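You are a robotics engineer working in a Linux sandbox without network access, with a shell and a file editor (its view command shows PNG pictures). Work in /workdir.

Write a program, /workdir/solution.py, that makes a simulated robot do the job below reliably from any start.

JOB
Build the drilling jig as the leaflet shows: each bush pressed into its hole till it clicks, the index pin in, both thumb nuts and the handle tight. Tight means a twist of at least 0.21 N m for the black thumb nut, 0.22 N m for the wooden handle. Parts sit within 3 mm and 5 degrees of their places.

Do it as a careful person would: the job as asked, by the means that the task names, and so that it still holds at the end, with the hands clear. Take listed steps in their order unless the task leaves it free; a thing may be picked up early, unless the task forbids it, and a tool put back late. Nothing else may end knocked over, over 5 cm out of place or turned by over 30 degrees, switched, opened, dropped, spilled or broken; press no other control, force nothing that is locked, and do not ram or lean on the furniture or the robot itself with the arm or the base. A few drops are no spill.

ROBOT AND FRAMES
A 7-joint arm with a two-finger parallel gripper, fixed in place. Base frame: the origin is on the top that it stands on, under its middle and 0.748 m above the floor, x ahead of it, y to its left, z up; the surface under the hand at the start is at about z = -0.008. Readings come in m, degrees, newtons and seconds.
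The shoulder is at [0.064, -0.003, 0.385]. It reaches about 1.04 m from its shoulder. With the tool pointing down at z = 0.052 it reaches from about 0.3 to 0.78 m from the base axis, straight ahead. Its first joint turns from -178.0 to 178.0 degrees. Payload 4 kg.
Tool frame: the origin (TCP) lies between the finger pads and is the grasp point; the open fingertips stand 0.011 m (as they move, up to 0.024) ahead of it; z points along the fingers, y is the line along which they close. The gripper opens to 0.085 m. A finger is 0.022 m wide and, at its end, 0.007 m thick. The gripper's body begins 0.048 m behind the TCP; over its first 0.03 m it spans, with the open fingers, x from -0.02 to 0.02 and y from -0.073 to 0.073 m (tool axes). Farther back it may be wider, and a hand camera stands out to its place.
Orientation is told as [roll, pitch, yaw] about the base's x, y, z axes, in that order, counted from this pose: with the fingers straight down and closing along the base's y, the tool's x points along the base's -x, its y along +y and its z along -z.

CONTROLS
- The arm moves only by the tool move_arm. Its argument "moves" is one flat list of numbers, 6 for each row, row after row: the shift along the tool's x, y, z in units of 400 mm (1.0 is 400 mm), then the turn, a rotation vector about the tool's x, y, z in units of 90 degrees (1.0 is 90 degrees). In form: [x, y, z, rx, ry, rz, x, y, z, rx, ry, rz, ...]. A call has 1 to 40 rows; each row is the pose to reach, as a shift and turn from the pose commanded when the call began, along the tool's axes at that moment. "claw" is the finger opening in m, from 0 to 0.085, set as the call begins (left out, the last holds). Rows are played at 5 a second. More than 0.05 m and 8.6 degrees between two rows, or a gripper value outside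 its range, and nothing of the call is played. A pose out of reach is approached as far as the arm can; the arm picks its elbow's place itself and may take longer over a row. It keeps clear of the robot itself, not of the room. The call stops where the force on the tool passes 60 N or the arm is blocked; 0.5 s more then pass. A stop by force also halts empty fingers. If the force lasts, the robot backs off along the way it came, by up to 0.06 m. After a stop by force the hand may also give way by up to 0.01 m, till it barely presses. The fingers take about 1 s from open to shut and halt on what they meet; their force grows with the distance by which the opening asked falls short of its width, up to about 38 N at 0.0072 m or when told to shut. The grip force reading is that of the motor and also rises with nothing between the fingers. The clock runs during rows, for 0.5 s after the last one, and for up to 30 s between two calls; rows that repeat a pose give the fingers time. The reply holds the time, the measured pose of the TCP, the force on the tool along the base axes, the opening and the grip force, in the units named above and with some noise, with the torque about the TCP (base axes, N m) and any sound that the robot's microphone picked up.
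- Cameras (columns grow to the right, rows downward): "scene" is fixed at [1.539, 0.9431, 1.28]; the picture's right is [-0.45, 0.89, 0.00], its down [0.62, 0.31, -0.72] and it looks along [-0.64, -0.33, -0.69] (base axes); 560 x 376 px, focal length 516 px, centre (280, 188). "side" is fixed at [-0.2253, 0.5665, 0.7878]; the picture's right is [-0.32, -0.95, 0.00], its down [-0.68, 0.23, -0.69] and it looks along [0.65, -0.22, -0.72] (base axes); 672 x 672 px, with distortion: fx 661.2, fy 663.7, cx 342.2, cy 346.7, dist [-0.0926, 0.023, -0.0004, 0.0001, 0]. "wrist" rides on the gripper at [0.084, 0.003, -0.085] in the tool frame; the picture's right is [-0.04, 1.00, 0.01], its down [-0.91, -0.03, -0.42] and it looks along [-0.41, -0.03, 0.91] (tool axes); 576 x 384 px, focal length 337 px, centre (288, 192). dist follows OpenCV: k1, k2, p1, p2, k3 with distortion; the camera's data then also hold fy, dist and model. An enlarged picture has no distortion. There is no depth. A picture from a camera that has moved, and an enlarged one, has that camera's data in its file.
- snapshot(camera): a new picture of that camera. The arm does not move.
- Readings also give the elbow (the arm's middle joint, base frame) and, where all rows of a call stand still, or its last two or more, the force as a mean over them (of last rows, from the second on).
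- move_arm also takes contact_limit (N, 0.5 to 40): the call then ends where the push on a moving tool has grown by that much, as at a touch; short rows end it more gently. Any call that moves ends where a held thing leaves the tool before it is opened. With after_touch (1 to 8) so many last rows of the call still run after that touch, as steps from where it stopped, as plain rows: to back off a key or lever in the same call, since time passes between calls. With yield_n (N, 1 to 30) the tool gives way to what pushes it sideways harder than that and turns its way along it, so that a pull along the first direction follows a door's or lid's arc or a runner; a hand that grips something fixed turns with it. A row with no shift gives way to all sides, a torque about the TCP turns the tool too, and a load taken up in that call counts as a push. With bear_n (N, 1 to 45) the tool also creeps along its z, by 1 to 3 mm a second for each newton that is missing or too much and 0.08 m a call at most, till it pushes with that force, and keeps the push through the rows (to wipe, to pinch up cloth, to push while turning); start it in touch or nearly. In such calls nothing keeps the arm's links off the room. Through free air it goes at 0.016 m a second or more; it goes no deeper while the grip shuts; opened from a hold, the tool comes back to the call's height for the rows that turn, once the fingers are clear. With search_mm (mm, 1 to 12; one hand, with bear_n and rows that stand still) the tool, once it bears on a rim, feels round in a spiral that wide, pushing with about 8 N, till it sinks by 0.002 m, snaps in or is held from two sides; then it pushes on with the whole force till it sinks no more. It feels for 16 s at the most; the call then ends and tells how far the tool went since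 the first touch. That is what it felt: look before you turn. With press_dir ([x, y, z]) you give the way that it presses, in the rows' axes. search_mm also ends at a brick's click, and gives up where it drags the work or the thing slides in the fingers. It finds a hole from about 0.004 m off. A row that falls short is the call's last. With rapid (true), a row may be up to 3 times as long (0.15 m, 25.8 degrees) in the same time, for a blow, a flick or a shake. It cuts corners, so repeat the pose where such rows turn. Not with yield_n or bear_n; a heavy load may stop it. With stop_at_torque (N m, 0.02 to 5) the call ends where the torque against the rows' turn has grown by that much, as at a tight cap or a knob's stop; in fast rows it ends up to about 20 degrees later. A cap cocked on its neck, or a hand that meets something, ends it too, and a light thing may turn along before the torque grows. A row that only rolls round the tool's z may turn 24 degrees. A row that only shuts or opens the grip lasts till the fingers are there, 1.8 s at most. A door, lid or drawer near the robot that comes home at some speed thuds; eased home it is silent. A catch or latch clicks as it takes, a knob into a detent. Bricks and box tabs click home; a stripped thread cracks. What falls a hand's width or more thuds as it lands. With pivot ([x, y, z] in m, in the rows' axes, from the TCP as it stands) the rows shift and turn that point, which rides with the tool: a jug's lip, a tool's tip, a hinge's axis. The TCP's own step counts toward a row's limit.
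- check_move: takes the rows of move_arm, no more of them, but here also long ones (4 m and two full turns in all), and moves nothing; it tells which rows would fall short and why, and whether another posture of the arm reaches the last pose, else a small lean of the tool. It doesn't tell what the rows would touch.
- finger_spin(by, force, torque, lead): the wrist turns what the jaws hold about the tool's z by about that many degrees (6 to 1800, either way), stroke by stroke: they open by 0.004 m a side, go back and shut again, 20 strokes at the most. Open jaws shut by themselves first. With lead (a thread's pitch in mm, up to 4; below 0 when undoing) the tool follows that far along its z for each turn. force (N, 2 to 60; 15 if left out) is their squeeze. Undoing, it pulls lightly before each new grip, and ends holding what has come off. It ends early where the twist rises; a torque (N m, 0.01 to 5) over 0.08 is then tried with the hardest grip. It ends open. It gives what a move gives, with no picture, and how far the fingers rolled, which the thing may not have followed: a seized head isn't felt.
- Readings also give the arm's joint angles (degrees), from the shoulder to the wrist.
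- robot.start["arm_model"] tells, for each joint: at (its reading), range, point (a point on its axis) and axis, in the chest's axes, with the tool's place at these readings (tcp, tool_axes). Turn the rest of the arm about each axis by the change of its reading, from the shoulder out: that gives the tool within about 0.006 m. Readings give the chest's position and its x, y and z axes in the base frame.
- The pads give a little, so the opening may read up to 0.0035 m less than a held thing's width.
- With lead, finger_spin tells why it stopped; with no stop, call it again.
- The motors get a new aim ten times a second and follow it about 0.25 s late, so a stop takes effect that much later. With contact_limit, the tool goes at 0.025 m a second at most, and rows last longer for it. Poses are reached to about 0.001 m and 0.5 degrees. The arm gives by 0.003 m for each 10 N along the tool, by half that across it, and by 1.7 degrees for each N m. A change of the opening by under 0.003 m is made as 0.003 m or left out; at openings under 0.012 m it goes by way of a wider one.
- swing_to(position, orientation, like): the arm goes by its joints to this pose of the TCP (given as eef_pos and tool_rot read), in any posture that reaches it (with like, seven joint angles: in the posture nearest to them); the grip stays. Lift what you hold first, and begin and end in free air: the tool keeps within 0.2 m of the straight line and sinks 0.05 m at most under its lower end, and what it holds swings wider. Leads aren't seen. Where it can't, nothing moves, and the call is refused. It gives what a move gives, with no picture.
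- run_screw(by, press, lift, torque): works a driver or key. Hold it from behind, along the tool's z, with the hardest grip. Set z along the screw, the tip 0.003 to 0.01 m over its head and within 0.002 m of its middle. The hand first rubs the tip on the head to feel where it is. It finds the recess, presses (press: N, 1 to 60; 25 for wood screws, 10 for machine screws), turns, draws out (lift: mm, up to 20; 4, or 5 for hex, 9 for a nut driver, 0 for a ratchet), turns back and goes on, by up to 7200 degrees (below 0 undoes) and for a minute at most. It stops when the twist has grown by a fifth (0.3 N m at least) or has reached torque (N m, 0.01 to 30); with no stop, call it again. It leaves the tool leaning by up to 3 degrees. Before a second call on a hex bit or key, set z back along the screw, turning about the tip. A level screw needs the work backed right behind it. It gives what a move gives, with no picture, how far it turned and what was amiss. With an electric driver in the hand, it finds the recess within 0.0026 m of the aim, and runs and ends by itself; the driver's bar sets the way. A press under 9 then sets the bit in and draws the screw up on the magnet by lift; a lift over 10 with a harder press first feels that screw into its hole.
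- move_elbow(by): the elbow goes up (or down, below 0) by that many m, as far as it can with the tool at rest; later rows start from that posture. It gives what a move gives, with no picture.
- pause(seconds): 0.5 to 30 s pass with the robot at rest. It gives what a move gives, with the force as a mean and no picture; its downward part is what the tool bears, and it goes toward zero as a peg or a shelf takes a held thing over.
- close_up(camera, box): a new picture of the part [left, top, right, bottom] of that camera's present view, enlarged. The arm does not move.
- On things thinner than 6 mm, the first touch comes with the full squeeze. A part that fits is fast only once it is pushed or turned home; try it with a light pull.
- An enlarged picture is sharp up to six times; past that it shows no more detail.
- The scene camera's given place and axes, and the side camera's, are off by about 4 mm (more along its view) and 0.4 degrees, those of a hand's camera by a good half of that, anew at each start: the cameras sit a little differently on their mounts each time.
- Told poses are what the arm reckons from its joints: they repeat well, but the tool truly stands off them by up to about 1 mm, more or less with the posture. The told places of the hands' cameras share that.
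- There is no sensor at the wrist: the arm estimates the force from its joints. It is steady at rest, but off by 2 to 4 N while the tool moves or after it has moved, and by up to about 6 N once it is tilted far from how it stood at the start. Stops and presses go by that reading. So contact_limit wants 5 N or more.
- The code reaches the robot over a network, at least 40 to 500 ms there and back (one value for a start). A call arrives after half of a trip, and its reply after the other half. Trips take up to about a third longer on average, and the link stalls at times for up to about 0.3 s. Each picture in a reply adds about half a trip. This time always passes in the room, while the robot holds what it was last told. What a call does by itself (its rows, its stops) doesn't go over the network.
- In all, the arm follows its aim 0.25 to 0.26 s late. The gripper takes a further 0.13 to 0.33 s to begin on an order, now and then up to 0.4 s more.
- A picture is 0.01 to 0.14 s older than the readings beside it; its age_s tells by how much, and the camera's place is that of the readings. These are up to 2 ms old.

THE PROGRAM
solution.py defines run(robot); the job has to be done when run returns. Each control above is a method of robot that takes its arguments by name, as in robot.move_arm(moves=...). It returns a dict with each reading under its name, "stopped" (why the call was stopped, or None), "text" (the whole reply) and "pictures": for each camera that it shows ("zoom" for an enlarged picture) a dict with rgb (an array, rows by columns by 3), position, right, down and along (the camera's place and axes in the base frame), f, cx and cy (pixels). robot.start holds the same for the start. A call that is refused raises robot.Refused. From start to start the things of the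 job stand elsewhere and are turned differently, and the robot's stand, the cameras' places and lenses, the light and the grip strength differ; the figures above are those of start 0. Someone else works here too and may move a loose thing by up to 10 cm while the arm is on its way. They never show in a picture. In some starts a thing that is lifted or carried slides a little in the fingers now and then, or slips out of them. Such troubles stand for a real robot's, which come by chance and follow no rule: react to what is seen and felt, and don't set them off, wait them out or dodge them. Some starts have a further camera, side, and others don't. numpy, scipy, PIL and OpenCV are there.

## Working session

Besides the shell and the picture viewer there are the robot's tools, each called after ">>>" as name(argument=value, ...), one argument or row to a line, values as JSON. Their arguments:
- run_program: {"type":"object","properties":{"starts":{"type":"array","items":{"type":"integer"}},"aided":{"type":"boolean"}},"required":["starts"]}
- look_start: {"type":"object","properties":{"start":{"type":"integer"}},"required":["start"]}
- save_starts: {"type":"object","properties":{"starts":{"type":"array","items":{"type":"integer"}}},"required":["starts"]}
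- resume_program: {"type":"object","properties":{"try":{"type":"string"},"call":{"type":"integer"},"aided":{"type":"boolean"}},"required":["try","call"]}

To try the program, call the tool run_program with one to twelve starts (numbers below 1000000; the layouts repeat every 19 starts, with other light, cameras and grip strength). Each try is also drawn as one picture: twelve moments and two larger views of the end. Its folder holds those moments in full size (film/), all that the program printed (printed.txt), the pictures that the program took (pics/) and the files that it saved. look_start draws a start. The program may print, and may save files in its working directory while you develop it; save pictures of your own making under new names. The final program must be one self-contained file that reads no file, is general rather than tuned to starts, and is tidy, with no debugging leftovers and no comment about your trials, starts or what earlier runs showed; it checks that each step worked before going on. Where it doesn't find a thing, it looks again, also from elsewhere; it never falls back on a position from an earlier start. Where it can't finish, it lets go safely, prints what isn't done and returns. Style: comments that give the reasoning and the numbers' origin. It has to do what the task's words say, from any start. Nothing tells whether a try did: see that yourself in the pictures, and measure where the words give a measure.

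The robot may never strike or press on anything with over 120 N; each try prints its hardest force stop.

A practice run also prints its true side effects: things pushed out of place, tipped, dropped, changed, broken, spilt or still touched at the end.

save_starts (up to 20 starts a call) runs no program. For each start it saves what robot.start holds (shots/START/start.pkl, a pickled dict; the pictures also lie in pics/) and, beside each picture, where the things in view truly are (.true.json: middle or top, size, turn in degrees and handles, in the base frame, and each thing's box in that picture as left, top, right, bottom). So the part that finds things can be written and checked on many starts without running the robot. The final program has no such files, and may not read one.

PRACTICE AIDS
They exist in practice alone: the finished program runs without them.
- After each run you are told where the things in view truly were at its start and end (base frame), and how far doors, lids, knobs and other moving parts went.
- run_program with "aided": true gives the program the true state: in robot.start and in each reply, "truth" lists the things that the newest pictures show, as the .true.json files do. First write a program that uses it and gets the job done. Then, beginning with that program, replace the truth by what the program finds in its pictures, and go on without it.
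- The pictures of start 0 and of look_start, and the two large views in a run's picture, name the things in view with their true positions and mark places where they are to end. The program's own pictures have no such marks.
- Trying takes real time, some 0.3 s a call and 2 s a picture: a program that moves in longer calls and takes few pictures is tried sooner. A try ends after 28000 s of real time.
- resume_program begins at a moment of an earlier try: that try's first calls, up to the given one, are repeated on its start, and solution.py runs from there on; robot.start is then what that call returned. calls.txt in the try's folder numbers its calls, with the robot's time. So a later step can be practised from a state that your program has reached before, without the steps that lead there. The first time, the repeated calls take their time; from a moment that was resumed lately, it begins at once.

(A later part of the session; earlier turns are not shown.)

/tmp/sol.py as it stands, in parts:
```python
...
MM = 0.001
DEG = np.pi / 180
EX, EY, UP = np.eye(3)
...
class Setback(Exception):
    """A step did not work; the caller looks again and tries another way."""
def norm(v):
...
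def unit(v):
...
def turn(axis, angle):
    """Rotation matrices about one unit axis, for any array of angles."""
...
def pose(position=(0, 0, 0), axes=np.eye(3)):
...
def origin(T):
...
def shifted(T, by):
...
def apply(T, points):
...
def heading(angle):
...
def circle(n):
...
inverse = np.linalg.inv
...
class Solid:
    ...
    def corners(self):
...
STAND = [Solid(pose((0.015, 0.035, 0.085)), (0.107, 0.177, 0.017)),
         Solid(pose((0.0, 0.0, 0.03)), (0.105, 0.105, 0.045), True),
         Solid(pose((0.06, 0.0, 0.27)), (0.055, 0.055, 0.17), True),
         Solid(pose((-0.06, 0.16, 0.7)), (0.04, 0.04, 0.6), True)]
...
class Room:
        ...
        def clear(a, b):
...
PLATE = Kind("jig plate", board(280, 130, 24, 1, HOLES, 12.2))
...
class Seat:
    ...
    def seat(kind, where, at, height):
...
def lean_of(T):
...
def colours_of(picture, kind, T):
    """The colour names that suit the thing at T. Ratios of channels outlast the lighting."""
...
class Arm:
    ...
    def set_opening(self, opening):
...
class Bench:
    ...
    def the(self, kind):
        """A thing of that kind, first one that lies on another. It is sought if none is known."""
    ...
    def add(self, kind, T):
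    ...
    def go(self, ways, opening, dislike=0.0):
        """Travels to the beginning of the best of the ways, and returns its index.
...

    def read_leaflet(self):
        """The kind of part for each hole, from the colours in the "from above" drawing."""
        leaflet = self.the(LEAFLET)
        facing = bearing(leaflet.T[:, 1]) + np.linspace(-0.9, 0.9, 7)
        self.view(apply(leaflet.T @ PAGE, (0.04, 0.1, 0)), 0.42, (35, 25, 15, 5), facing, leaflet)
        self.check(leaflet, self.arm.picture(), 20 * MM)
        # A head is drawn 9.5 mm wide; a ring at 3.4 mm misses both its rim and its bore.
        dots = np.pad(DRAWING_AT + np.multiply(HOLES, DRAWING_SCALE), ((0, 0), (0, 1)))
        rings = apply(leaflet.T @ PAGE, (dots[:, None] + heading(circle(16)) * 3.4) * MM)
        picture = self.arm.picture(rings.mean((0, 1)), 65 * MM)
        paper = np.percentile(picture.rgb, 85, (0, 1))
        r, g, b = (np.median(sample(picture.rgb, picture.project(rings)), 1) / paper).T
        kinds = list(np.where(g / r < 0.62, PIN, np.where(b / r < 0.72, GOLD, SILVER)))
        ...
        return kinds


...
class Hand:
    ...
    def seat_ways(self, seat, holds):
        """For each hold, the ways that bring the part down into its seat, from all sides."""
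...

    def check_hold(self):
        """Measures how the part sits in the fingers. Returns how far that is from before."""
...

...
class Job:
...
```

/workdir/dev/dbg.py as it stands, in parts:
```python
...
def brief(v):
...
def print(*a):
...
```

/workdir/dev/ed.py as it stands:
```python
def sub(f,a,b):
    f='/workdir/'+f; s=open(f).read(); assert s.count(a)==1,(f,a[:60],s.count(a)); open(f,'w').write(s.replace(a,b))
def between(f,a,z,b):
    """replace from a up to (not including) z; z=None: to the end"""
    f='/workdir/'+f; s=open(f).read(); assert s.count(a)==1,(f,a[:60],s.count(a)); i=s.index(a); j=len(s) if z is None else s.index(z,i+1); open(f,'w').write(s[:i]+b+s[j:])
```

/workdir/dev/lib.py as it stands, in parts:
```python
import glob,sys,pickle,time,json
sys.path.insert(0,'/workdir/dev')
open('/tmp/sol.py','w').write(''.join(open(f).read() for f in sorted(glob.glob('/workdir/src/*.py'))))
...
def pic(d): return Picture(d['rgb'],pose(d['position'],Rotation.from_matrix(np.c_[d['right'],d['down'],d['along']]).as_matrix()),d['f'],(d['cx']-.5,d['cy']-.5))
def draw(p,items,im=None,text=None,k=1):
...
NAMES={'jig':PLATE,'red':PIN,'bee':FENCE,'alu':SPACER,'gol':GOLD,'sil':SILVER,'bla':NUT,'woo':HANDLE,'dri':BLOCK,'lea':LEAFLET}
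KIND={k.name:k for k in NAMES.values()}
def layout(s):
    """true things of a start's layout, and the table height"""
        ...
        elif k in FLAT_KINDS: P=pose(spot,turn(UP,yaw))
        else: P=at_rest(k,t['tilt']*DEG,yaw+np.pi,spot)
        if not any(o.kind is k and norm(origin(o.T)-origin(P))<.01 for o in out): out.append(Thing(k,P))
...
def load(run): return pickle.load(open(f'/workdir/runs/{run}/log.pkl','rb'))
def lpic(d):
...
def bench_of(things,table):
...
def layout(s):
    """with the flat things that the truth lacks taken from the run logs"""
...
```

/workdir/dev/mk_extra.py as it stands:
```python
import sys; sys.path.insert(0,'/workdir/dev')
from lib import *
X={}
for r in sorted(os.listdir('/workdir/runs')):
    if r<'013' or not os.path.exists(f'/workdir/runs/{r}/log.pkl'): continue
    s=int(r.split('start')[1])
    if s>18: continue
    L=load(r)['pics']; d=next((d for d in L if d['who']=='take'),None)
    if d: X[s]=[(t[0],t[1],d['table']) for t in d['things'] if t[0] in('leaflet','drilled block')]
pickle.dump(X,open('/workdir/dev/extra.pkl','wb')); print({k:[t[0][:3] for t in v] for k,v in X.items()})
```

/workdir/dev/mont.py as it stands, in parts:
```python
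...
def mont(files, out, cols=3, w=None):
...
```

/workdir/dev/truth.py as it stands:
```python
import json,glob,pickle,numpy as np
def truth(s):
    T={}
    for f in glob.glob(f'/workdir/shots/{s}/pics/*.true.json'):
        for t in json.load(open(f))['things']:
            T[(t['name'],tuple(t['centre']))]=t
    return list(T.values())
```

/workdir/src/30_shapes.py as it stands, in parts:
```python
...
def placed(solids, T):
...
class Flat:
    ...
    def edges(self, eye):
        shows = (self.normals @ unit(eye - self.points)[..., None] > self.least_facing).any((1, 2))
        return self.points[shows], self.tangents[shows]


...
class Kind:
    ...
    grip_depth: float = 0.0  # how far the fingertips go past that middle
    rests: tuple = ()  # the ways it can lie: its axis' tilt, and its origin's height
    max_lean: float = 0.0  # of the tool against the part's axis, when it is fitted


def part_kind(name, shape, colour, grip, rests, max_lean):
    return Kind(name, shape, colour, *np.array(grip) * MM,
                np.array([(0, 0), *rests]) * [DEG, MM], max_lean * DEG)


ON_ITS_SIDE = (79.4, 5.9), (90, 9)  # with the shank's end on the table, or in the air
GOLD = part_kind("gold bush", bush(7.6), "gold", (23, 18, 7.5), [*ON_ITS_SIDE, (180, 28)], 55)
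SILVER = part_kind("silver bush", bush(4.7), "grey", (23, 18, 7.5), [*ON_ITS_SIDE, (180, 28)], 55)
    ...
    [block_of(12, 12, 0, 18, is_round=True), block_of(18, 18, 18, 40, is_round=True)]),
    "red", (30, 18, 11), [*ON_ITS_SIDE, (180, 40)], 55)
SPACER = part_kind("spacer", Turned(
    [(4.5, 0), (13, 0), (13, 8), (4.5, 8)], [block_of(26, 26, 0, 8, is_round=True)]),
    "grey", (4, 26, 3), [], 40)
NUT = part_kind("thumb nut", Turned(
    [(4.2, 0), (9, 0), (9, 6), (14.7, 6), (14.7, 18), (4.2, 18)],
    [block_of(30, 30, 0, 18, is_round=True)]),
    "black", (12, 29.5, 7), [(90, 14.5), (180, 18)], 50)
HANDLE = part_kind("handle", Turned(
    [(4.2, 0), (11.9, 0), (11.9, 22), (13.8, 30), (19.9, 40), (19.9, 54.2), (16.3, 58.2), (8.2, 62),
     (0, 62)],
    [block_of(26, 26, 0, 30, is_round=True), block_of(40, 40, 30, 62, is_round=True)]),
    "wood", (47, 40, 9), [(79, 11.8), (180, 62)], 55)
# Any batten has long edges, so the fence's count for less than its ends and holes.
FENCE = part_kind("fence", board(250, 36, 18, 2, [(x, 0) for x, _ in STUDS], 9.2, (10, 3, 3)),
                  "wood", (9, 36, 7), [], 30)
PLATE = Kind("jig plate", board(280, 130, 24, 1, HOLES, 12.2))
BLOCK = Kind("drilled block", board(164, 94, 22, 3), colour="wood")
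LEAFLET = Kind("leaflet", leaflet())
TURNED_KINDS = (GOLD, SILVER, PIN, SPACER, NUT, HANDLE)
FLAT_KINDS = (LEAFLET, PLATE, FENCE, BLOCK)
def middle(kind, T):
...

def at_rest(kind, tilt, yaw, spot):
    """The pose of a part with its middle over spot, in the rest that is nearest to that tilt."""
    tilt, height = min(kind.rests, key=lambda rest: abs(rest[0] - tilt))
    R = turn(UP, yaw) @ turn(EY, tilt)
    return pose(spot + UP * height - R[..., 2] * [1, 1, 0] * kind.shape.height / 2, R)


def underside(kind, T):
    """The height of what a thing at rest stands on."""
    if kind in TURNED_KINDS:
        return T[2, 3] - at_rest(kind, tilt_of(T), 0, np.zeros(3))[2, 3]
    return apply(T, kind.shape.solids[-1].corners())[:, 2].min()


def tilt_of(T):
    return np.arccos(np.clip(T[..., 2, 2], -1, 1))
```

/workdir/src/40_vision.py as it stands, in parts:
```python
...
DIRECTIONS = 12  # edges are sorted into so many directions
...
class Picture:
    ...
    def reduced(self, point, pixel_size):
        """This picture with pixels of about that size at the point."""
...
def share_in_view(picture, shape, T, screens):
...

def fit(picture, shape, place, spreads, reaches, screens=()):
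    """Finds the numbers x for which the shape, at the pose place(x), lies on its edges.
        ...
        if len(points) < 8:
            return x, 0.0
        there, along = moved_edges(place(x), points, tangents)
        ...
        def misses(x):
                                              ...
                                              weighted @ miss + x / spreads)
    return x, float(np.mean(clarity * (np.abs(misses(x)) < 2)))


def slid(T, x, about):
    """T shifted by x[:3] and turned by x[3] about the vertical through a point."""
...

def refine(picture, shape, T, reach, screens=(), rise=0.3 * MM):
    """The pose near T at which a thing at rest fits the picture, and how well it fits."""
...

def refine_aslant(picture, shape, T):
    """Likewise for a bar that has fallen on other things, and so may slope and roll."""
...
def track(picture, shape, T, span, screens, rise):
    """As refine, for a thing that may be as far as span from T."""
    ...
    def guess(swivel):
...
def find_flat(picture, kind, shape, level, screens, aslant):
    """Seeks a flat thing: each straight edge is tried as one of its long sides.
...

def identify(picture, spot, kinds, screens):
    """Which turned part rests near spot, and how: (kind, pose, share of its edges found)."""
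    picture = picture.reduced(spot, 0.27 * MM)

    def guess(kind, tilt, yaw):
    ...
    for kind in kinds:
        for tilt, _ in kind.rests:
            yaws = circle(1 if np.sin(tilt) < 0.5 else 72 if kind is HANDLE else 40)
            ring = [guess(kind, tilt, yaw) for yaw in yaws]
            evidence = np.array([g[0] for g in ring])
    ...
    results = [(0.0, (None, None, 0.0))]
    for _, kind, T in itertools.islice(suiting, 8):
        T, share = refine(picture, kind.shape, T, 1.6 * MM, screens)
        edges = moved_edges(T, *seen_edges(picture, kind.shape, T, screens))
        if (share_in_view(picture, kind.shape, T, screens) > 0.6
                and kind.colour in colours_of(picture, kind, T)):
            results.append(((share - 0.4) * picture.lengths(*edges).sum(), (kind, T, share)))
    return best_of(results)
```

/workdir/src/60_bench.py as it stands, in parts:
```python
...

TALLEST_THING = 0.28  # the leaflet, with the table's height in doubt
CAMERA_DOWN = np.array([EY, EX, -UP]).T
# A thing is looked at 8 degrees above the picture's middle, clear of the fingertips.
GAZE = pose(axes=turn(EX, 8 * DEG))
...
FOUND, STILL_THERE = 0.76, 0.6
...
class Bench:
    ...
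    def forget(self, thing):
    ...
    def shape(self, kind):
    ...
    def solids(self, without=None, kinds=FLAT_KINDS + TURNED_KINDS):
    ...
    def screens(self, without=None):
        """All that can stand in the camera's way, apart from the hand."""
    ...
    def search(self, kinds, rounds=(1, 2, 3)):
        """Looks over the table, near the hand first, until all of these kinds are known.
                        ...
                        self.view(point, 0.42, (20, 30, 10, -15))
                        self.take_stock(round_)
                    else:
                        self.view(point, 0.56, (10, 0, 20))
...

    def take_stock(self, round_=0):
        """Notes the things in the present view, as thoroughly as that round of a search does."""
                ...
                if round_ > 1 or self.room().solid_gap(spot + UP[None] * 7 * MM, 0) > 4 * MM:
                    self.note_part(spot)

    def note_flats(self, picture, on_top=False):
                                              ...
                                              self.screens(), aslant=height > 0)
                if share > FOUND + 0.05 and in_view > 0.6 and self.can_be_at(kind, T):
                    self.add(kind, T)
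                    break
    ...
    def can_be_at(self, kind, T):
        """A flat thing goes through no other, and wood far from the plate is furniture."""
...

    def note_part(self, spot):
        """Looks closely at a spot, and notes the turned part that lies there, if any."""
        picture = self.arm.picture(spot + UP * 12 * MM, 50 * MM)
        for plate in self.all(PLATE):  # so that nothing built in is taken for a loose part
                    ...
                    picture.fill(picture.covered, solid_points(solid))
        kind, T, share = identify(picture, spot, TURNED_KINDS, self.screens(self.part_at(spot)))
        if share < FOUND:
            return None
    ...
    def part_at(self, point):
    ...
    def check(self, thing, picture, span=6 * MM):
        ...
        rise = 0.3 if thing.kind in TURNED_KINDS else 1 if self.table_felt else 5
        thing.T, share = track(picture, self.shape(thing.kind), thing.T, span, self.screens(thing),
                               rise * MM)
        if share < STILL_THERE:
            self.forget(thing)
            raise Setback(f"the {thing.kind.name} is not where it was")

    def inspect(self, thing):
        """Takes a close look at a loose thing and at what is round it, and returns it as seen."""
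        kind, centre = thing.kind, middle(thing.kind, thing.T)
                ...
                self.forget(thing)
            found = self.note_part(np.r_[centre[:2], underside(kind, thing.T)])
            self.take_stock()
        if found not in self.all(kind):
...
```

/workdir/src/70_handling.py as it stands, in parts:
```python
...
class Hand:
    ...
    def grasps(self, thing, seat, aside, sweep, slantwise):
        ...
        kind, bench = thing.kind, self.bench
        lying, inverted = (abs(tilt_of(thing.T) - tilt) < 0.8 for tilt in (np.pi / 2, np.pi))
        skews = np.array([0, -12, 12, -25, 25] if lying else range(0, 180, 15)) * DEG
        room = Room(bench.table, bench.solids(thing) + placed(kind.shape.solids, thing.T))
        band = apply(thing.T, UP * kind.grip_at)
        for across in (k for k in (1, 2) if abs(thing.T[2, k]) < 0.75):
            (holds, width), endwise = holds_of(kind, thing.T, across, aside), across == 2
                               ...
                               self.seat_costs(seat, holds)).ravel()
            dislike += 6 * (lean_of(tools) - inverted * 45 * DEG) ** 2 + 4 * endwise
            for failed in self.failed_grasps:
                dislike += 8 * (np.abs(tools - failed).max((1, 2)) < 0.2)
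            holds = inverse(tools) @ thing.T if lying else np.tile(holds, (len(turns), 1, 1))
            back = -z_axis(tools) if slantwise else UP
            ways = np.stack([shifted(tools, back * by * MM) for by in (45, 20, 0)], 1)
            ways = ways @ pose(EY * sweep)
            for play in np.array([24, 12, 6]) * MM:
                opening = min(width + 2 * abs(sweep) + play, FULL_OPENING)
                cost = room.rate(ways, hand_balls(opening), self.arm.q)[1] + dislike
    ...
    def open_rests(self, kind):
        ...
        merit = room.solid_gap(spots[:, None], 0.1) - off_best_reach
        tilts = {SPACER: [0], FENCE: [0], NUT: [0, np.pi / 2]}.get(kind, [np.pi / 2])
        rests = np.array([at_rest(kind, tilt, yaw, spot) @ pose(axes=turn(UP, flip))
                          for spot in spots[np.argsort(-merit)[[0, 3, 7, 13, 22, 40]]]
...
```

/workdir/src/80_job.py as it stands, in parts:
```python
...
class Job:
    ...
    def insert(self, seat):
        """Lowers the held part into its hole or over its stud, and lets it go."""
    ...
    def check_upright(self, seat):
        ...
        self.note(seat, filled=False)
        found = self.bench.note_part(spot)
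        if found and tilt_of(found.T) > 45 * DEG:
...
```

View /workdir/view/a.png

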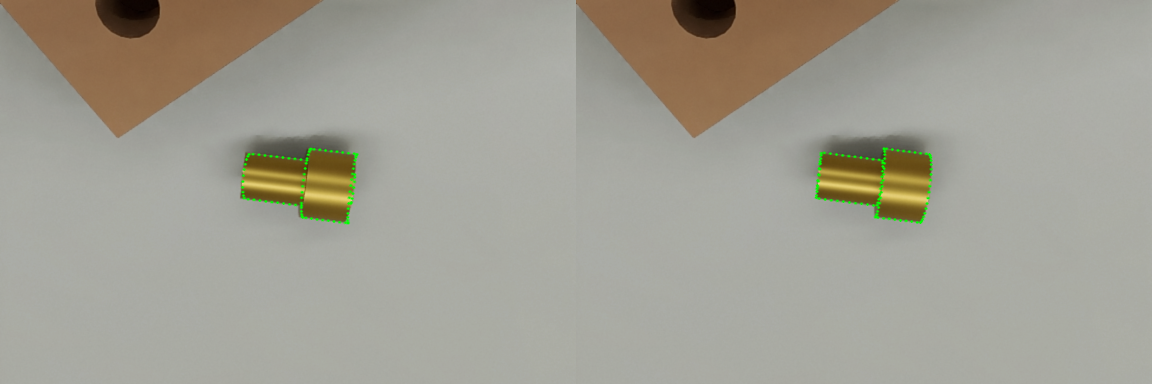

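```bash
cd /workdir && cp -r src /tmp/src_before && grep -n "rests\|at_rest\|underside" src/*.py dev/*.py | grep -v "^src/70.*rests\b.*=" | cut -c1-140 && python - <<'E'
import sys; sys.path.insert(0,'/workdir/dev')
from ed import *
sub('src/30_shapes.py','''        shows = (self.normals @ unit(eye - self.points)[..., None] > self.least_facing).any((1, 2))
''','''        sight = (eye - self.points) / norm(eye - origin(self.solids[0].T))
        shows = (self.normals @ sight[..., None] > self.least_facing).any((1, 2))
''')
sub('src/30_shapes.py','''  # the ways it can lie: its axis' tilt, and its origin's height''','''  # the tilts of its axis at which it can lie, the usual one first''')
sub('src/30_shapes.py','''    return Kind(name, shape, colour, *np.array(grip) * MM,
                np.array([(0, 0), *rests]) * [DEG, MM], max_lean * DEG)


ON_ITS_SIDE = (79.4, 5.9), (90, 9)  # with the shank's end on the table, or in the air
''','''    return Kind(name, shape, colour, *np.array(grip) * MM, np.array(rests) * DEG, max_lean * DEG)


PEG_RESTS = 90, 79.4, 0, 180  # on its side, the shank's end may be in the air or on the table
''')
s=open('src/30_shapes.py').read()
s=s.replace('[*ON_ITS_SIDE, (180, 28)]','PEG_RESTS').replace('[*ON_ITS_SIDE, (180, 40)]','PEG_RESTS').replace('(4, 26, 3), []','(4, 26, 3), (0, 90)').replace('[(90, 14.5), (180, 18)]','(0, 90, 46.5, 180)').replace('[(79, 11.8), (180, 62)]','(78.7, 0, 155, 180)').replace('(9, 36, 7), []','(9, 36, 7), (0,)')
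open('src/30_shapes.py','w').write(s)
between('src/30_shapes.py','def at_rest','def tilt_of','''def at_rest(kind, tilt, yaw, spot):
    """The pose of a part that has its middle over spot and its lowest point level with it."""
    T = pose(spot, turn(UP, yaw) @ turn(EY, tilt)) @ pose(-UP * kind.shape.height / 2)
    return shifted(T, UP * (spot[2] - underside(kind, T)))


def underside(kind, T):
    """The height of a thing's lowest point."""
    if kind in TURNED_KINDS:
        return T[2, 3] + (kind.shape.section @ [-np.sin(tilt_of(T)), T[2, 2]]).min()
    return apply(T, kind.shape.solids[-1].corners())[:, 2].min()


''')
between('src/40_vision.py','def refine(','def refine_aslant','''def refine(picture, shape, T, reach, screens=(), rise=0.3 * MM, sway=0.01 * DEG):
    """The pose near T at which a thing fits the picture, and how well it fits.

    Its height is in doubt by rise and its tilt by sway, which is little for a thing at rest.
    """
    centre = UP * shape.height / 2

    def place(x):
        return slid(T, x, apply(T, centre)) @ pose(centre, turn(EY, x[4])) @ pose(-centre)

    x, share = fit(picture, shape, place, [reach, reach, rise, reach / shape.radius, sway],
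                   np.geomspace(reach, 0.8 * MM, 4), screens)
    return place(x), share


''')
sub('src/40_vision.py','''def identify(picture, spot, kinds, screens):
    """Which turned part rests near spot, and how: (kind, pose, share of its edges found)."""
''','''def identify(picture, spot, kinds, screens, propped=False):
    """Which turned part rests near spot, and how: (kind, pose, share of its edges found).

    A part that is propped against something may have any tilt.
    """
''')
sub('src/40_vision.py','''        for tilt, _ in kind.rests:
            yaws = circle(1 if np.sin(tilt) < 0.5 else 72 if kind is HANDLE else 40)
''','''        for tilt in np.arange(12, 180, 12) * DEG if propped else kind.rests:
            yaws = circle(1 + int((71 if kind is HANDLE else 39) * np.sin(tilt)))
''')
sub('src/40_vision.py','''        T, share = refine(picture, kind.shape, T, 1.6 * MM, screens)
        edges =''','''        T, share = refine(picture, kind.shape, T, 1.6 * MM, screens)
        if propped:
            T, share = refine(picture, kind.shape, T, 2 * MM, screens, 3 * MM, 6 * DEG)
        if 0.6 < share < 0.92:  # it may have caught on a gleam beside an edge
            T, share = track(picture, kind.shape, T, 3 * MM, screens, 0.3 * MM)
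        edges =''')
sub('src/60_bench.py','''        thing.T, share = track(picture, self.shape(thing.kind), thing.T, span, self.screens(thing),
                               rise * MM)
        if share < STILL_THERE:
            self.forget(thing)
            raise Setback(f"the {thing.kind.name} is not where it was")
''','''        T, share = track(picture, self.shape(thing.kind), thing.T, span, self.screens(thing),
                         rise * MM)
        if share < STILL_THERE:
            self.forget(thing)
            self.free_height = max(self.free_height, self.table + OVER_THE_JIG)
            raise Setback(f"the {thing.kind.name} is not where it was")
        thing.T = T
''')
sub('src/60_bench.py','''TALLEST_THING = 0.28  # the leaflet, with the table's height in doubt
''','''TALLEST_THING = 0.28  # the leaflet, with the table's height in doubt
OVER_THE_JIG = 0.14  # with the tool so high, the fingers pass over all but the leaflet
''')
sub('src/60_bench.py','''                if share > FOUND + 0.05 and in_view > 0.6 and self.can_be_at(kind, T):
''','''                sure = share > FOUND + 0.05 and in_view > 0.6 or share > 0.95 and in_view > 0.45
                if sure and self.can_be_at(kind, T):
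''')
sub('src/60_bench.py','''                        self.take_stock(round_)
''','''                        self.take_stock(round_, missing[0] if round_ else None)
''')
sub('src/60_bench.py','def take_stock(self, round_=0):','def take_stock(self, round_=0, wanted=None):')
sub('src/60_bench.py','''                    self.note_part(spot)
''','''                    self.note_part(spot, wanted)
''')
sub('src/60_bench.py','''    def note_part(self, spot):
        """Looks closely at a spot, and notes the turned part that lies there, if any."""
''','''    def note_part(self, spot, wanted=None):
        """Looks closely at a spot, and notes the turned part that lies there, if any.

        A part of the wanted kind is also sought in the odd poses that a fall can leave it in.
        """
''')
sub('src/60_bench.py','''        kind, T, share = identify(picture, spot, TURNED_KINDS, self.screens(self.part_at(spot)))
''','''        screens = self.screens(self.part_at(spot))
        kind, T, share = identify(picture, spot, TURNED_KINDS, screens)
        if wanted and kind and share < FOUND:
            kind, T, share = identify(picture, spot, [wanted], screens, propped=True)
            share -= 0.08  # more freedom makes a chance fit better
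''')
sub('src/60_bench.py','underside(kind, thing.T)])\n','underside(kind, thing.T)], kind)\n')
sub('src/80_job.py','self.bench.note_part(spot)','self.bench.note_part(spot, seat.kind)')
sub('src/70_handling.py','''        lying, inverted = (abs(tilt_of(thing.T) - tilt) < 0.8 for tilt in (np.pi / 2, np.pi))
''','''        lying = np.sin(tilt_of(thing.T)) > 0.2
''')
sub('src/70_handling.py','''if abs(thing.T[2, k]) < 0.75):''','''if abs(thing.T[2, k]) < (0.75 if kind is FENCE else 0.3)):''')
sub('src/70_handling.py','''            dislike += 6 * (lean_of(tools) - inverted * 45 * DEG) ** 2 + 4 * endwise
            for failed in self.failed_grasps:
                dislike += 8 * (np.abs(tools - failed).max((1, 2)) < 0.2)
            holds = inverse(tools) @ thing.T if lying else np.tile(holds, (len(turns), 1, 1))
''','''            holds = inverse(tools) @ thing.T if lying else np.tile(holds, (len(turns), 1, 1))
            head_down = (lean_of(holds) - np.pi / 2).clip(0)  # the lean it takes to lay it down
            dislike += 6 * (lean_of(tools) ** 2 + head_down ** 2) + 4 * endwise
            for failed in self.failed_grasps:
                dislike += 8 * (np.abs(tools - failed).max((1, 2)) < 0.2)
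''')
sub('src/70_handling.py','''        tilts = {SPACER: [0], FENCE: [0], NUT: [0, np.pi / 2]}.get(kind, [np.pi / 2])
''','''        tilts = kind.rests[:2 if kind is NUT else 1]  # a nut is turned over by way of its rim
''')
sub('dev/lib.py',"P=at_rest(k,t['tilt']*DEG,","P=at_rest(k,min(k.rests,key=lambda r:abs(r-t['tilt']*DEG)),")
E
cat > dev/ev_reident.py <<'E'
"""re-run identify on logged close-ups; print where it differs from the log"""
import os; os.environ['OMP_NUM_THREADS']=os.environ['OPENBLAS_NUM_THREADS']='1'
import sys,re; sys.path.insert(0,'/workdir/dev')
from lib import *
from multiprocessing import Pool
cv2.setNumThreads(1)
def one(a):
    run,i,d,old=a; p=lpic(d); b=bench_of(d['things'],d['table']); spot=d['point']-UP*.012; sc=b.screens(b.part_at(spot)); t=time.time()
    k,T,s=identify(p,spot,TURNED_KINDS,sc); t=time.time()-t; tag=''
    if k and s<FOUND and os.environ.get('PROP'): k,T,s=identify(p,spot,[k],sc,True); s-=.08; tag='PROP'
    new=(k.name,round(tilt_of(T)/DEG)) if s>FOUND else None
    return run,i,old,new,s,t,tag
if __name__=='__main__':
    J=[]
    for r in sys.argv[1:]:
        r,_,hi=r.partition(':'); P=load(r)['pics']; txt=open(f'/workdir/runs/{r}/log.txt').read()
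        for m in re.finditer(r'identify\(pic(\d+),.*?= \((.*?), (.*?)([\d.]+)\) \[',txt):
            i=int(m[1]); s=float(m[4])
            if not hi or i<int(hi): J.append((r,i,P[i],((m[2],round(float(re.search(r' t([\d.]+)',m[3])[1]))) if s>FOUND else None,s)))
    R=Pool(2).map(one,J,4)
    for run,i,old,new,s,t,tag in R:
        if old[0]!=new: print(run,i,old,'->',new,round(s,2),tag)
    A=np.array([(r[2][1],r[4]) for r in R if r[3]]); print(len(R),'time',np.mean([r[5] for r in R]),'share pct',np.percentile(A,[2,10,50],0).T,'neg',np.sort([r[4] for r in R if not r[3]])[-12:])
E
time PROP=1 python dev/ev_reident.py 017_start8:260 017_start0 017_start21 014_start7
```

```text
src/30_shapes.py:3:# origin is the middle of its underside as it sits in the finished jig.
src/30_shapes.py:117:def board(length, width, height, rests, holes=(), bore=0, pieces=(4, 4, 4)):
src/30_shapes.py:127:    for R in (np.eye(3), turn(EX, np.pi / 2), np.roll(np.eye(3), 1, 1))[:rests]:
src/30_shapes.py:185:    rests: tuple = ()  # the ways it can lie: its axis' tilt, and its origin's height
src/30_shapes.py:189:def part_kind(name, shape, colour, grip, rests, max_lean):
src/30_shapes.py:191:                np.array([(0, 0), *rests]) * [DEG, MM], max_lean * DEG)
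src/30_shapes.py:227:def at_rest(kind, tilt, yaw, spot):
src/30_shapes.py:229:    tilt, height = min(kind.rests, key=lambda rest: abs(rest[0] - tilt))
src/30_shapes.py:234:def underside(kind, T):
src/30_shapes.py:237:        return T[2, 3] - at_rest(kind, tilt_of(T), 0, np.zeros(3))[2, 3]
src/35_grips.py:22:    """All seats in the order of the leaflet's steps, with the heights of their undersides."""
src/35_grips.py:77:    depth = min(kind.grip_depth, centre[2] - underside(kind, T) - TIP_GAP)
src/40_vision.py:387:    """Which turned part rests near spot, and how: (kind, pose, share of its edges found)."""
src/40_vision.py:391:        T = at_rest(kind, tilt, yaw, spot)
src/40_vision.py:401:        for tilt, _ in kind.rests:
src/60_bench.py:35:        return max(self.all(kind), key=lambda thing: underside(kind, thing.T) > self.table + 0.01)
src/60_bench.py:235:            found = self.note_part(np.r_[centre[:2], underside(kind, thing.T)])
src/60_bench.py:268:            thing.T[2, 3] += self.table - underside(thing.kind, thing.T)
src/70_handling.py:163:    def open_rests(self, kind):
src/70_handling.py:174:        gap = room.solid_gap(ball_centres(rests, load_balls(kind, pose())), 0)
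src/70_handling.py:176:        head_outward = (z_axis(rests) * unit(origin(rests) - SHOULDER)).sum(1)
src/70_handling.py:177:        return rests, crowding + 3 * tilt_of(rests) + 2 * head_outward
src/70_handling.py:196:                     or self.plan(Thing(kind, rests[k]), seat).cost < SECOND_GRIP), choices[0])
src/70_handling.py:202:        bench.things.insert(0, Thing(kind, rests[best]))  # first, so that it is taken next
dev/lib.py:35:        else: P=at_rest(k,t['tilt']*DEG,yaw+np.pi,spot)
017_start8 92 (None, 0.7101) -> ('silver bush', 90) 0.94 
017_start8 226 (None, 0.5152) -> ('handle', 138) 0.86 PROP
017_start8 234 (None, 0.5119) -> ('index pin', 69) 0.78 PROP
017_start0 65 (None, 0.5167) -> ('spacer', 69) 0.82 PROP
017_start0 71 (('silver bush', 79), 0.8251) -> ('silver bush', 90) 0.93 
017_start21 19 (None, 0.6313) -> ('thumb nut', 90) 0.77 
017_start21 106 (None, 0.4819) -> ('spacer', 98) 0.8 PROP
017_start21 126 (('silver bush', 79), 0.9739) -> ('silver bush', 78) 0.88 PROP
017_start21 139 (('silver bush', 79), 0.8549) -> ('silver bush', 77) 0.85 PROP
017_start21 162 (None, 0.6361) -> ('spacer', 90) 0.76 
014_start7 15 (None, 0.0) -> ('index pin', 0) 1.0 
014_start7 75 (('gold bush', 79), 0.9021) -> ('gold bush', 90) 0.99 
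365 time 1.7705577856873813 share pct [[0.515 0.895 0.975]
 [0.8   0.923 0.975]] neg [0.626 0.626 0.636 0.636 0.65  0.655 0.687 0.7   0.734 0.74  0.748 0.757]
real	7m59.098s
user	15m17.446s
sys	0m13.710s
```

```bash
cd /workdir && cat > dev/id_view.py <<'E'
import os; os.environ['OMP_NUM_THREADS']=os.environ['OPENBLAS_NUM_THREADS']='1'
import sys; sys.path.insert(0,'/workdir/dev')
from lib import *
ims=[]; _c=sol.share_in_view; LOG=[]
def c(p,shape,T,sc):
    k=[k for k in TURNED_KINDS if k.shape is shape][0]; v=_c(p,shape,T,sc); LOG.append(f'{k.name[:3]}{tilt_of(T)/DEG:.0f}:{refine(p,shape,T,.8*MM,sc)[1]:.2f}/{v:.1f}/{int(k.colour in colours_of(p,k,T))}'); return v
sol.share_in_view=c
for a in sys.argv[1:]:
    run,ii=a.split(':'); P=load(run)['pics']
    for i in ii.split(','):
        kk=None
        if '=' in i: i,kk=i.split('=')
        d=P[int(i)]; p=lpic(d); b=bench_of(d['things'],d['table']); spot=d['point']-UP*.012; LOG.clear()
        k,T,s=identify(p,spot,[NAMES[kk]] if kk else TURNED_KINDS,b.screens(b.part_at(spot)),bool(kk)); print(run,i,' '.join(LOG))
        ims.append(draw(p,[(k.shape,T)] if k else [],text=f'{run} {i} {k and k.name} {s:.2f}',k=.7))
mont(ims,'/workdir/view/a.png',min(4,len(ims)))
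E
python dev/id_view.py 017_start8:182,188,196,182=woo,196=woo 017_start21:126,139,19,162,106=alu 017_start0:65=alu 017_start8:234=red
```

```text
017_start8 182 han155:0.73/1.0/1 spa90:0.40/1.0/1 spa90:0.40/1.0/1 han155:0.47/1.0/1 han79:0.47/0.8/1 han0:0.54/1.0/1 han79:0.41/0.8/1 sil90:0.41/1.0/1
017_start8 188 han155:0.73/1.0/1 han155:0.54/0.8/1 han0:0.55/0.8/1 han79:0.58/0.7/1 han79:0.51/0.7/1 spa90:0.43/0.8/1 spa90:0.43/0.8/1 spa90:0.46/0.8/1
017_start8 196 han79:0.70/1.0/1 han155:0.70/1.0/1 gol90:0.41/1.0/1 han155:0.43/1.0/1 sil79:0.37/1.0/1 gol79:0.45/1.0/1 han79:0.44/1.0/1 han79:0.44/1.0/1
017_start8 182 han157:0.73/1.0/1 han149:0.77/1.0/1 han27:0.63/1.0/1 han10:0.50/1.0/1 han15:0.44/1.0/1 han168:0.54/1.0/1 han122:0.47/0.7/1 han82:0.49/0.8/1
017_start8 196 han83:0.68/1.0/1 han93:0.75/1.0/1 han146:0.72/1.0/1 han93:0.72/1.0/1 han46:0.52/1.0/1 han24:0.58/1.0/1 han70:0.62/1.0/1 han126:0.64/1.0/1
017_start21 126 sil79:0.51/1.0/1 spa90:0.52/1.0/1 spa90:0.52/1.0/1 sil90:0.60/1.0/1 sil90:0.40/1.0/1 sil90:0.54/1.0/1 sil79:0.61/1.0/1 sil79:0.48/1.0/1
017_start21 139 sil79:0.55/1.0/1 sil90:0.50/1.0/1 sil90:0.53/1.0/1 sil90:0.54/1.0/1 sil79:0.48/1.0/1 spa90:0.38/1.0/1 spa90:0.38/1.0/1 sil79:0.44/1.0/1
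017_start21 19 spa90:0.49/1.0/1 spa90:0.49/1.0/1 thu90:0.76/0.9/1 sil90:0.50/0.6/1 sil90:0.64/0.6/1 sil79:0.34/0.9/1 sil79:0.34/0.8/1 sil0:0.30/1.0/1
017_start21 162 spa90:0.75/0.8/1 spa90:0.75/0.8/1 thu90:0.61/0.7/1 sil79:0.35/0.8/1 sil90:0.32/0.7/1 thu90:0.53/0.9/1 sil90:0.43/0.5/1 sil79:0.38/0.7/1
017_start21 106 spa82:0.94/0.7/1 spa76:0.59/0.7/1 spa104:0.78/0.7/1 spa98:0.88/1.0/1 spa91:0.75/0.6/1 spa90:0.72/0.7/1 spa121:0.46/0.7/1 spa59:0.46/0.7/1
017_start0 65 spa69:0.90/0.9/1 spa111:0.90/0.9/1 spa62:0.85/0.8/1 spa118:0.85/0.8/1 spa131:0.66/0.7/1 spa50:0.75/0.5/1 spa95:0.65/0.8/1 spa85:0.67/0.8/1
017_start8 234 ind83:0.73/1.0/1 ind69:0.85/1.0/1 ind93:0.45/1.0/1 ind34:0.49/1.0/1 ind108:0.54/1.0/1 ind34:0.57/1.0/1 ind59:0.60/1.0/1 ind79:0.46/1.0/1
```

View /workdir/view/a.png

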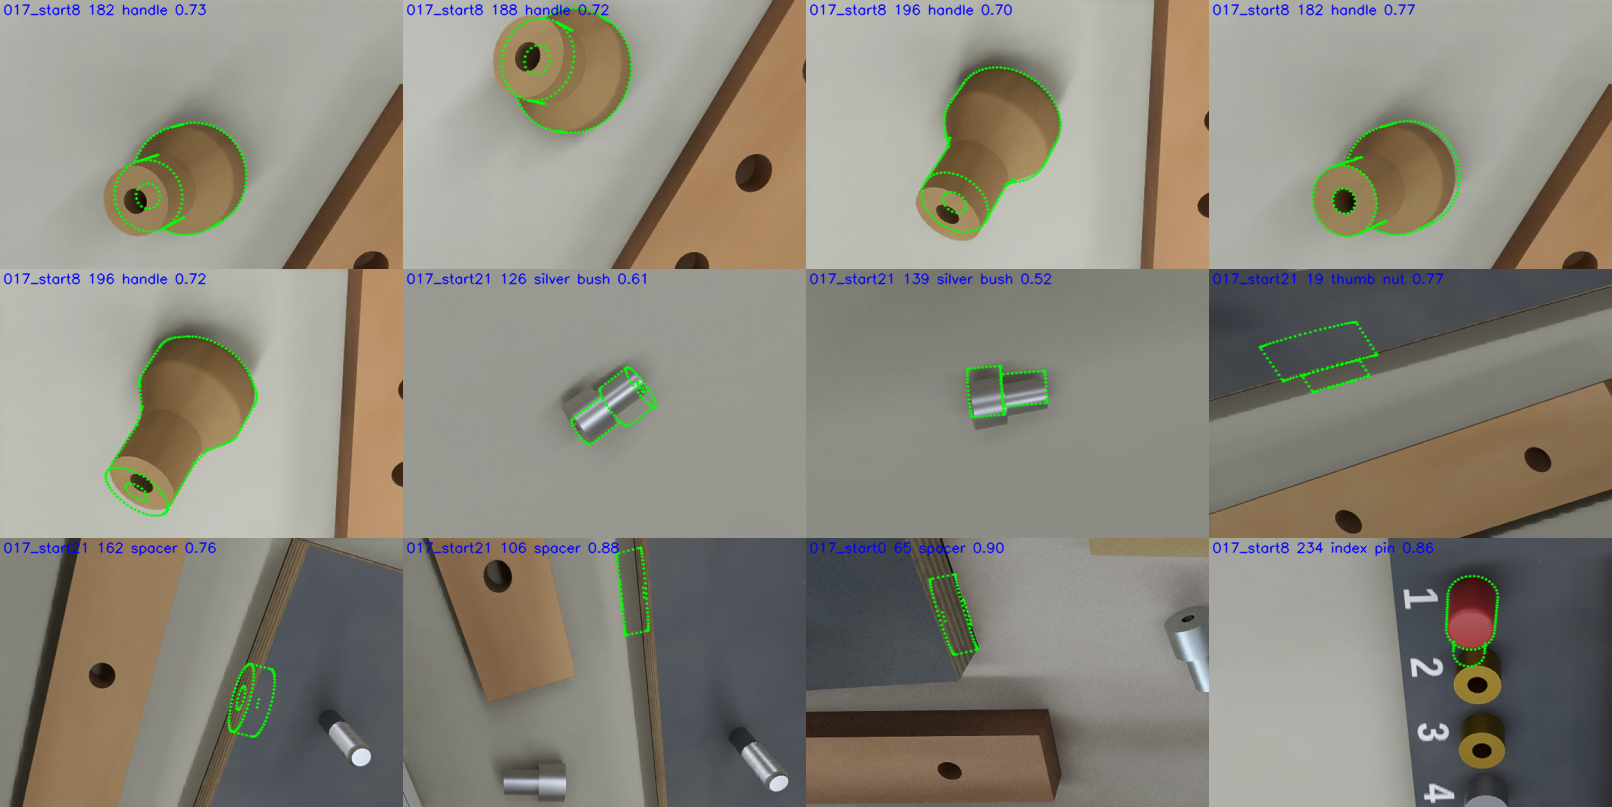

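```bash
cd /workdir && python - <<'E'
import sys; sys.path.insert(0,'/workdir/dev')
from ed import *
sub('src/40_vision.py','''    return x, float(np.mean(clarity * (np.abs(misses(x)) < 2)))
''','''    found = clarity * (np.abs(misses(x)) < 2)
    # Straight lines are everywhere, so the edges must be found whichever way they run.
    weights = (normals @ heading(circle(DIRECTIONS) / 2)[:, :2].T) ** 4 + 0.003
    return x, float(min(found.mean(), (found @ weights / weights.sum(0)).min() + 0.4))
''')
sub('src/40_vision.py','''    for _, kind, T in itertools.islice(suiting, 8):
        T, share = refine(picture, kind.shape, T, 1.6 * MM, screens)
        if propped:
            T, share = refine(picture, kind.shape, T, 2 * MM, screens, 3 * MM, 6 * DEG)
        if 0.6 < share < 0.92:  # it may have caught on a gleam beside an edge
''','''    for rank, (_, kind, T) in enumerate(itertools.islice(suiting, 8)):
        if propped:
            T = refine(picture, kind.shape, T, kind.shape.radius / 4, screens, 3 * MM, 8 * DEG)[0]
        T, share = refine(picture, kind.shape, T, 1.6 * MM, screens)
        if (0.4 if rank < 3 else 0.6) < share < 0.92:  # it may have caught on a gleam
''')
sub('src/40_vision.py','''            yaws = circle(1 + int((71 if kind is HANDLE else 39) * np.sin(tilt)))
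            ring = [guess(kind, tilt, yaw) for yaw in yaws]
''','''            yaws = circle(1 + int((71.9 if kind is HANDLE else 39.9) * np.sin(tilt)))
            ring = [guess(kind, tilt, yaw) for yaw in yaws[:20 if kind is SPACER else None]]
'''.replace("[:20 if kind is SPACER else None]",""))
E
python dev/id_view.py 017_start8:182=woo,188=woo,196=woo,226=woo 017_start21:126,139,19,162,106=alu 017_start0:65=alu
```

```text
017_start8 182 han151:0.99/1.0/1 han26:0.43/1.0/1 han7:0.61/1.0/1 han19:0.51/1.0/1 han153:0.56/1.0/1 han81:0.44/0.8/1 han112:0.45/0.7/1 han168:0.49/1.0/1
017_start8 188 han159:0.70/1.0/1 han134:0.63/0.6/1 han25:0.60/1.0/1 han26:0.45/0.9/1 han126:0.56/0.5/1 han24:0.60/0.9/1 han12:0.51/0.9/1 han158:0.57/0.8/1
017_start8 196 han93:0.77/1.0/1 han151:0.97/1.0/1 han93:0.77/1.0/1 han41:0.55/1.0/1 han79:0.69/1.0/1 han24:0.58/1.0/1 han40:0.54/1.0/1 han48:0.53/1.0/1
017_start8 226 han152:0.96/0.6/1 han124:0.91/0.7/1 han141:0.90/0.6/1 han139:0.91/0.7/1 han156:0.65/0.7/1 han119:0.88/0.7/1 han117:0.89/0.8/1 han26:0.47/0.7/1
017_start21 126 sil79:0.96/1.0/1 spa90:0.55/1.0/1 spa90:0.55/1.0/1 sil90:0.60/1.0/1 sil90:0.40/1.0/1 sil90:0.54/1.0/1 sil79:0.42/1.0/1 sil79:0.48/1.0/1
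017_start21 139 sil79:0.85/1.0/1 sil90:0.51/1.0/1 sil90:0.50/1.0/1 sil90:0.54/1.0/1 sil79:0.50/1.0/1 spa90:0.38/1.0/1 spa90:0.38/1.0/1 spa90:0.49/1.0/1
017_start21 19 spa90:0.51/1.0/1 spa90:0.51/1.0/1 thu90:0.76/0.9/1 sil90:0.50/0.6/1 sil90:0.64/0.6/1 sil79:0.37/0.8/1 sil79:0.34/1.0/1 sil0:0.30/1.0/1
017_start21 162 spa90:0.75/0.8/1 spa90:0.75/0.8/1 thu90:0.61/0.7/1 sil79:0.29/0.8/1 sil90:0.32/0.7/1 sil79:0.35/0.8/1 thu90:0.53/0.9/1 sil79:0.36/0.7/1
017_start21 106 spa79:0.76/0.6/1 spa101:0.76/0.6/1 spa98:0.75/0.7/1 spa82:0.72/0.8/1 spa91:0.72/0.6/1 spa89:0.72/0.6/1 spa59:0.45/0.7/1 spa77:0.55/0.6/1
017_start0 65 spa68:0.83/0.9/1 spa112:0.83/0.9/1 spa115:0.83/0.8/1 spa65:0.83/0.8/1 spa133:0.68/0.7/1 spa47:0.66/0.7/1 spa97:0.75/0.8/1 spa83:0.75/0.8/1
```

```bash
cd /workdir && sed -i 's/(78.7, 0, 155, 180)/(78.7, 0, 151, 180)/' src/30_shapes.py && cat > /tmp/iso.py <<'E'
import os; os.environ['OMP_NUM_THREADS']=os.environ['OPENBLAS_NUM_THREADS']='1'
import sys,re; sys.path.insert(0,'/workdir/dev')
from lib import *
from multiprocessing import Pool
src=open('/workdir/src/40_vision.py').read(); i=src.index('def fit('); j=src.index('def slid')
exec(src[i:j].replace("return x, float(min(found.mean(), (found @ weights / weights.sum(0)).min() + 0.4))","return x, (found.mean(), (found @ weights / weights.sum(0)).min())").replace('return x, 0.0','return x,(0,0)'),sol.__dict__)
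def one(r):
    P=load(r)['pics']; out=[]
    for i,d in enumerate(P[:-1]):
        n=P[i+1]
        if d['who']=='check_hold' and n['load']: c=[(n['load'][0],d['tool']@n['load'][1])]
        elif d['who']=='note_part': c=[t for t in n['things'] if KIND[t[0]] in TURNED_KINDS and norm(middle(KIND[t[0]],t[1])-d['point'])<.02]
        elif d['who']=='take': c=[t for t in d['things'] if norm(middle(KIND[t[0]],t[1])-d['point'])<.001]
        elif d['who'] in('inspect','take_stock','search','read_leaflet'): c=[t for t in n['things'] if KIND[t[0]] in (FENCE,BLOCK,LEAFLET)]
        else: continue
        p=lpic(d); b=bench_of(n['things'],d['table'])
        for name,T in c:
            k=KIND[name]; sc=STAND+[s for t in b.things if norm(origin(t.T-T))>.005 for s in placed(t.kind.shape.solids,t.T)]
            if d['who']=='note_part': p=p.reduced(d['point'],.27*MM)
            if share_in_view(p,k.shape,T,sc)>.5 or d['who']=='check_hold': out.append((d['who'][:6] if k not in FLAT_KINDS or d['who']=='check_hold' else 'flat',name,*refine(p,k.shape,T,1.5*MM if d['who']=='take' else .8*MM,sc)[1]))
    return out
R=sum(Pool(2).map(one,['017_start0','017_start21','014_start7','017_start15','017_start17','014_start3']),[])
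for key in sorted({r[:2] for r in R}):
    A=np.array([r[2:] for r in R if r[:2]==key and r[2]>.76]); 
    if len(A): print(key,len(A),'iso',np.percentile(A[:,1],[0,5,25]),'plain-iso',np.percentile(A[:,0]-A[:,1],[75,95,100]))
E
python /tmp/iso.py
```

```text
('check_', 'fence') 12 iso [0.78  0.78  0.907] plain-iso [0.059 0.119 0.12 ]
('check_', 'gold bush') 37 iso [0.805 0.887 0.93 ] plain-iso [0.033 0.064 0.11 ]
('check_', 'handle') 12 iso [0.691 0.746 0.818] plain-iso [0.086 0.14  0.17 ]
('check_', 'index pin') 13 iso [0.914 0.931 0.971] plain-iso [0.014 0.039 0.047]
('check_', 'silver bush') 52 iso [0.833 0.876 0.899] plain-iso [0.039 0.064 0.083]
('check_', 'spacer') 24 iso [0.89 0.92 0.95] plain-iso [0.026 0.054 0.071]
('check_', 'thumb nut') 24 iso [0.871 0.879 0.934] plain-iso [0.018 0.067 0.075]
('flat', 'drilled block') 100 iso [0.714 0.857 0.932] plain-iso [0.033 0.073 0.12 ]
('flat', 'fence') 86 iso [0.772 0.837 0.947] plain-iso [0.027 0.073 0.152]
('flat', 'leaflet') 50 iso [0.875 0.896 0.936] plain-iso [0.021 0.058 0.065]
('note_p', 'gold bush') 58 iso [0.781 0.898 0.949] plain-iso [0.024 0.038 0.097]
('note_p', 'handle') 15 iso [0.94  0.946 0.959] plain-iso [0.024 0.03  0.03 ]
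('note_p', 'index pin') 9 iso [0.772 0.847 0.978] plain-iso [0.015 0.09  0.139]
('note_p', 'silver bush') 66 iso [0.736 0.789 0.908] plain-iso [0.037 0.077 0.136]
('note_p', 'spacer') 26 iso [0.758 0.887 0.914] plain-iso [0.039 0.061 0.095]
('note_p', 'thumb nut') 25 iso [0.841 0.908 0.95 ] plain-iso [0.023 0.042 0.049]
('take', 'gold bush') 33 iso [0.877 0.883 0.944] plain-iso [0.025 0.049 0.075]
('take', 'handle') 10 iso [0.804 0.814 0.889] plain-iso [0.068 0.119 0.13 ]
('take', 'index pin') 6 iso [0.976 0.977 0.983] plain-iso [0.007 0.009 0.009]
('take', 'silver bush') 35 iso [0.819 0.84  0.914] plain-iso [0.038 0.075 0.092]
('take', 'spacer') 12 iso [0.863 0.877 0.937] plain-iso [0.034 0.064 0.073]
('take', 'thumb nut') 12 iso [0.896 0.918 0.95 ] plain-iso [0.025 0.031 0.037]
```

```bash
cd /workdir && python - <<'E'
import sys; sys.path.insert(0,'/workdir/dev')
from ed import *
sub('src/40_vision.py','.min() + 0.4))','.min() + 0.15))')
sub('src/40_vision.py','''        if (0.4 if rank < 3 else 0.6) < share < 0.92:  # it may have caught on a gleam
''','''        if share < 0.92 and (rank < 3 or share > 0.55):  # it may have caught on a gleam
''')
sub('src/40_vision.py','''            yaws = circle(1 + int((71.9 if kind is HANDLE else 39.9) * np.sin(tilt)))
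''','''            yaws = circle(max(1, round((72 if kind is HANDLE else 40) * np.sin(tilt))))
''')
E
cat > dev/t_drop.py <<'E'

_insert=Job.insert; DROPPED=set(); RNG=np.random.default_rng(int(time.time()*1e3)%10**6); LIMIT=5400
def _ins(self,seat):
    if seat.name not in DROPPED and RNG.random()<.45:
        b,arm=self.bench,self.arm; P=b.the(PLATE).T@seat.T
        for _ in range(6):
            s=RNG.uniform(.3,1); at=origin(P)*s+origin(arm.T@arm.load.T)*(1-s); at[2]=b.table+RNG.uniform(.08,.14)
            ways=self.hand.seat_ways(seat,arm.load.T)[:,:1]; ways=shifted(ways,at-origin(ways@arm.load.T))
            try: b.go(ways,.06,RNG.random(len(ways)))
            except Setback:
                if arm.load: continue
                raise
            DROPPED.add(seat.name); arm.load=None; arm.set_opening(.06); arm.set_opening(0)
            raise Setback(f'TEST drop {seat.kind.name} at {brief(apply(inverse(b.the(PLATE).T),at))}')
    DROPPED.add(seat.name)
    return _insert(self,seat)
Job.insert=_ins
E
cat > dev/ev_leaf.py <<'E'
import os; os.environ['OMP_NUM_THREADS']=os.environ['OPENBLAS_NUM_THREADS']='1'
import sys; sys.path.insert(0,'/workdir/dev')
from lib import *
from multiprocessing import Pool
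cv2.setNumThreads(1)
def one(r):
    L=load(r); out=[]; true=[t.T for t in layout(int(r.split('start')[1]))[0] if t.kind is LEAFLET]
    for i,d in enumerate(L['pics'][:14]):
        if d['who'] in('search','inspect'):
            T,s,v=find_flat(lpic(d),LEAFLET,LEAFLET.shape,d['table'],STAND,False)
            if s>.6: out.append(f"{i}:{s:.2f}/{v:.2f}"+('' if true and norm(origin(T-true[0]))<.02 else '!'))
    return r+' '+' '.join(out)
for r in Pool(2).imap(one,sys.argv[1:]): print(r)
E
python dev/mk_extra.py >/dev/null; python dev/ev_leaf.py $(ls runs | grep '^01[47]_'); time PROP=1 python dev/ev_reident.py 017_start8:230 017_start0 017_start21
```

```text
014_start1 1:1.00/0.26 2:1.00/0.86 3:1.00/0.54
014_start11 1:1.00/0.83
014_start12 1:1.00/0.82
014_start14 2:0.97/0.72 4:1.00/0.80 6:1.00/0.70 7:0.99/0.35
014_start2 1:1.00/0.60 2:1.00/0.50
014_start3 2:0.88/0.23!
014_start4 1:0.91/0.91 2:0.96/0.18
014_start5 1:0.99/0.88
014_start6 1:1.00/0.46 2:1.00/0.74 3:1.00/0.35
014_start7 1:1.00/0.77
017_start0 1:1.00/0.57 2:1.00/0.21 3:0.99/0.81 4:0.97/0.54
017_start10 2:1.00/0.51! 4:1.00/0.39! 5:0.99/0.47! 7:1.00/0.21!
017_start13 1:0.91/0.91 2:0.61/0.89!
017_start15 1:0.94/0.93
017_start16 1:1.00/0.97 3:1.00/0.86 4:1.00/0.11
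017_start17 1:0.64/0.67! 2:1.00/0.48 5:0.71/0.13! 6:0.69/0.17! 9:0.62/0.50! 12:1.00/0.15 13:1.00/0.70
017_start18 1:0.64/1.00! 3:1.00/0.64 4:0.67/0.36!
017_start21 1:1.00/0.55 2:0.99/0.79 3:1.00/0.77
017_start4 1:0.90/0.90 2:0.69/0.24!
017_start8 2:1.00/0.78
017_start9 2:0.71/0.42! 4:0.65/0.83! 5:0.97/0.38 6:0.67/0.67! 7:0.61/0.29! 8:0.64/0.90! 9:0.94/0.07!
017_start8 92 (None, 0.7101) -> ('silver bush', 90) 0.94 
017_start8 182 (None, 0.5321) -> ('handle', 151) 0.99 
017_start8 188 (None, 0.5838) -> ('handle', 151) 0.99 
017_start8 196 (None, 0.6855) -> ('handle', 151) 0.97 
017_start8 226 (None, 0.5152) -> ('handle', 117) 0.81 PROP
017_start0 71 (('silver bush', 79), 0.8251) -> ('silver bush', 90) 0.93 
017_start21 126 (('silver bush', 79), 0.9739) -> ('silver bush', 78) 0.89 PROP
017_start21 139 (('silver bush', 79), 0.8549) -> ('silver bush', 77) 0.85 PROP
248 time 2.4198186772484935 share pct [[0.588 0.879 0.974]
 [0.849 0.924 0.974]] neg [0.559 0.56  0.564 0.564 0.565 0.565 0.566 0.573 0.582 0.604 0.652 0.654]
real	7m4.583s
user	13m38.150s
sys	0m8.415s
```

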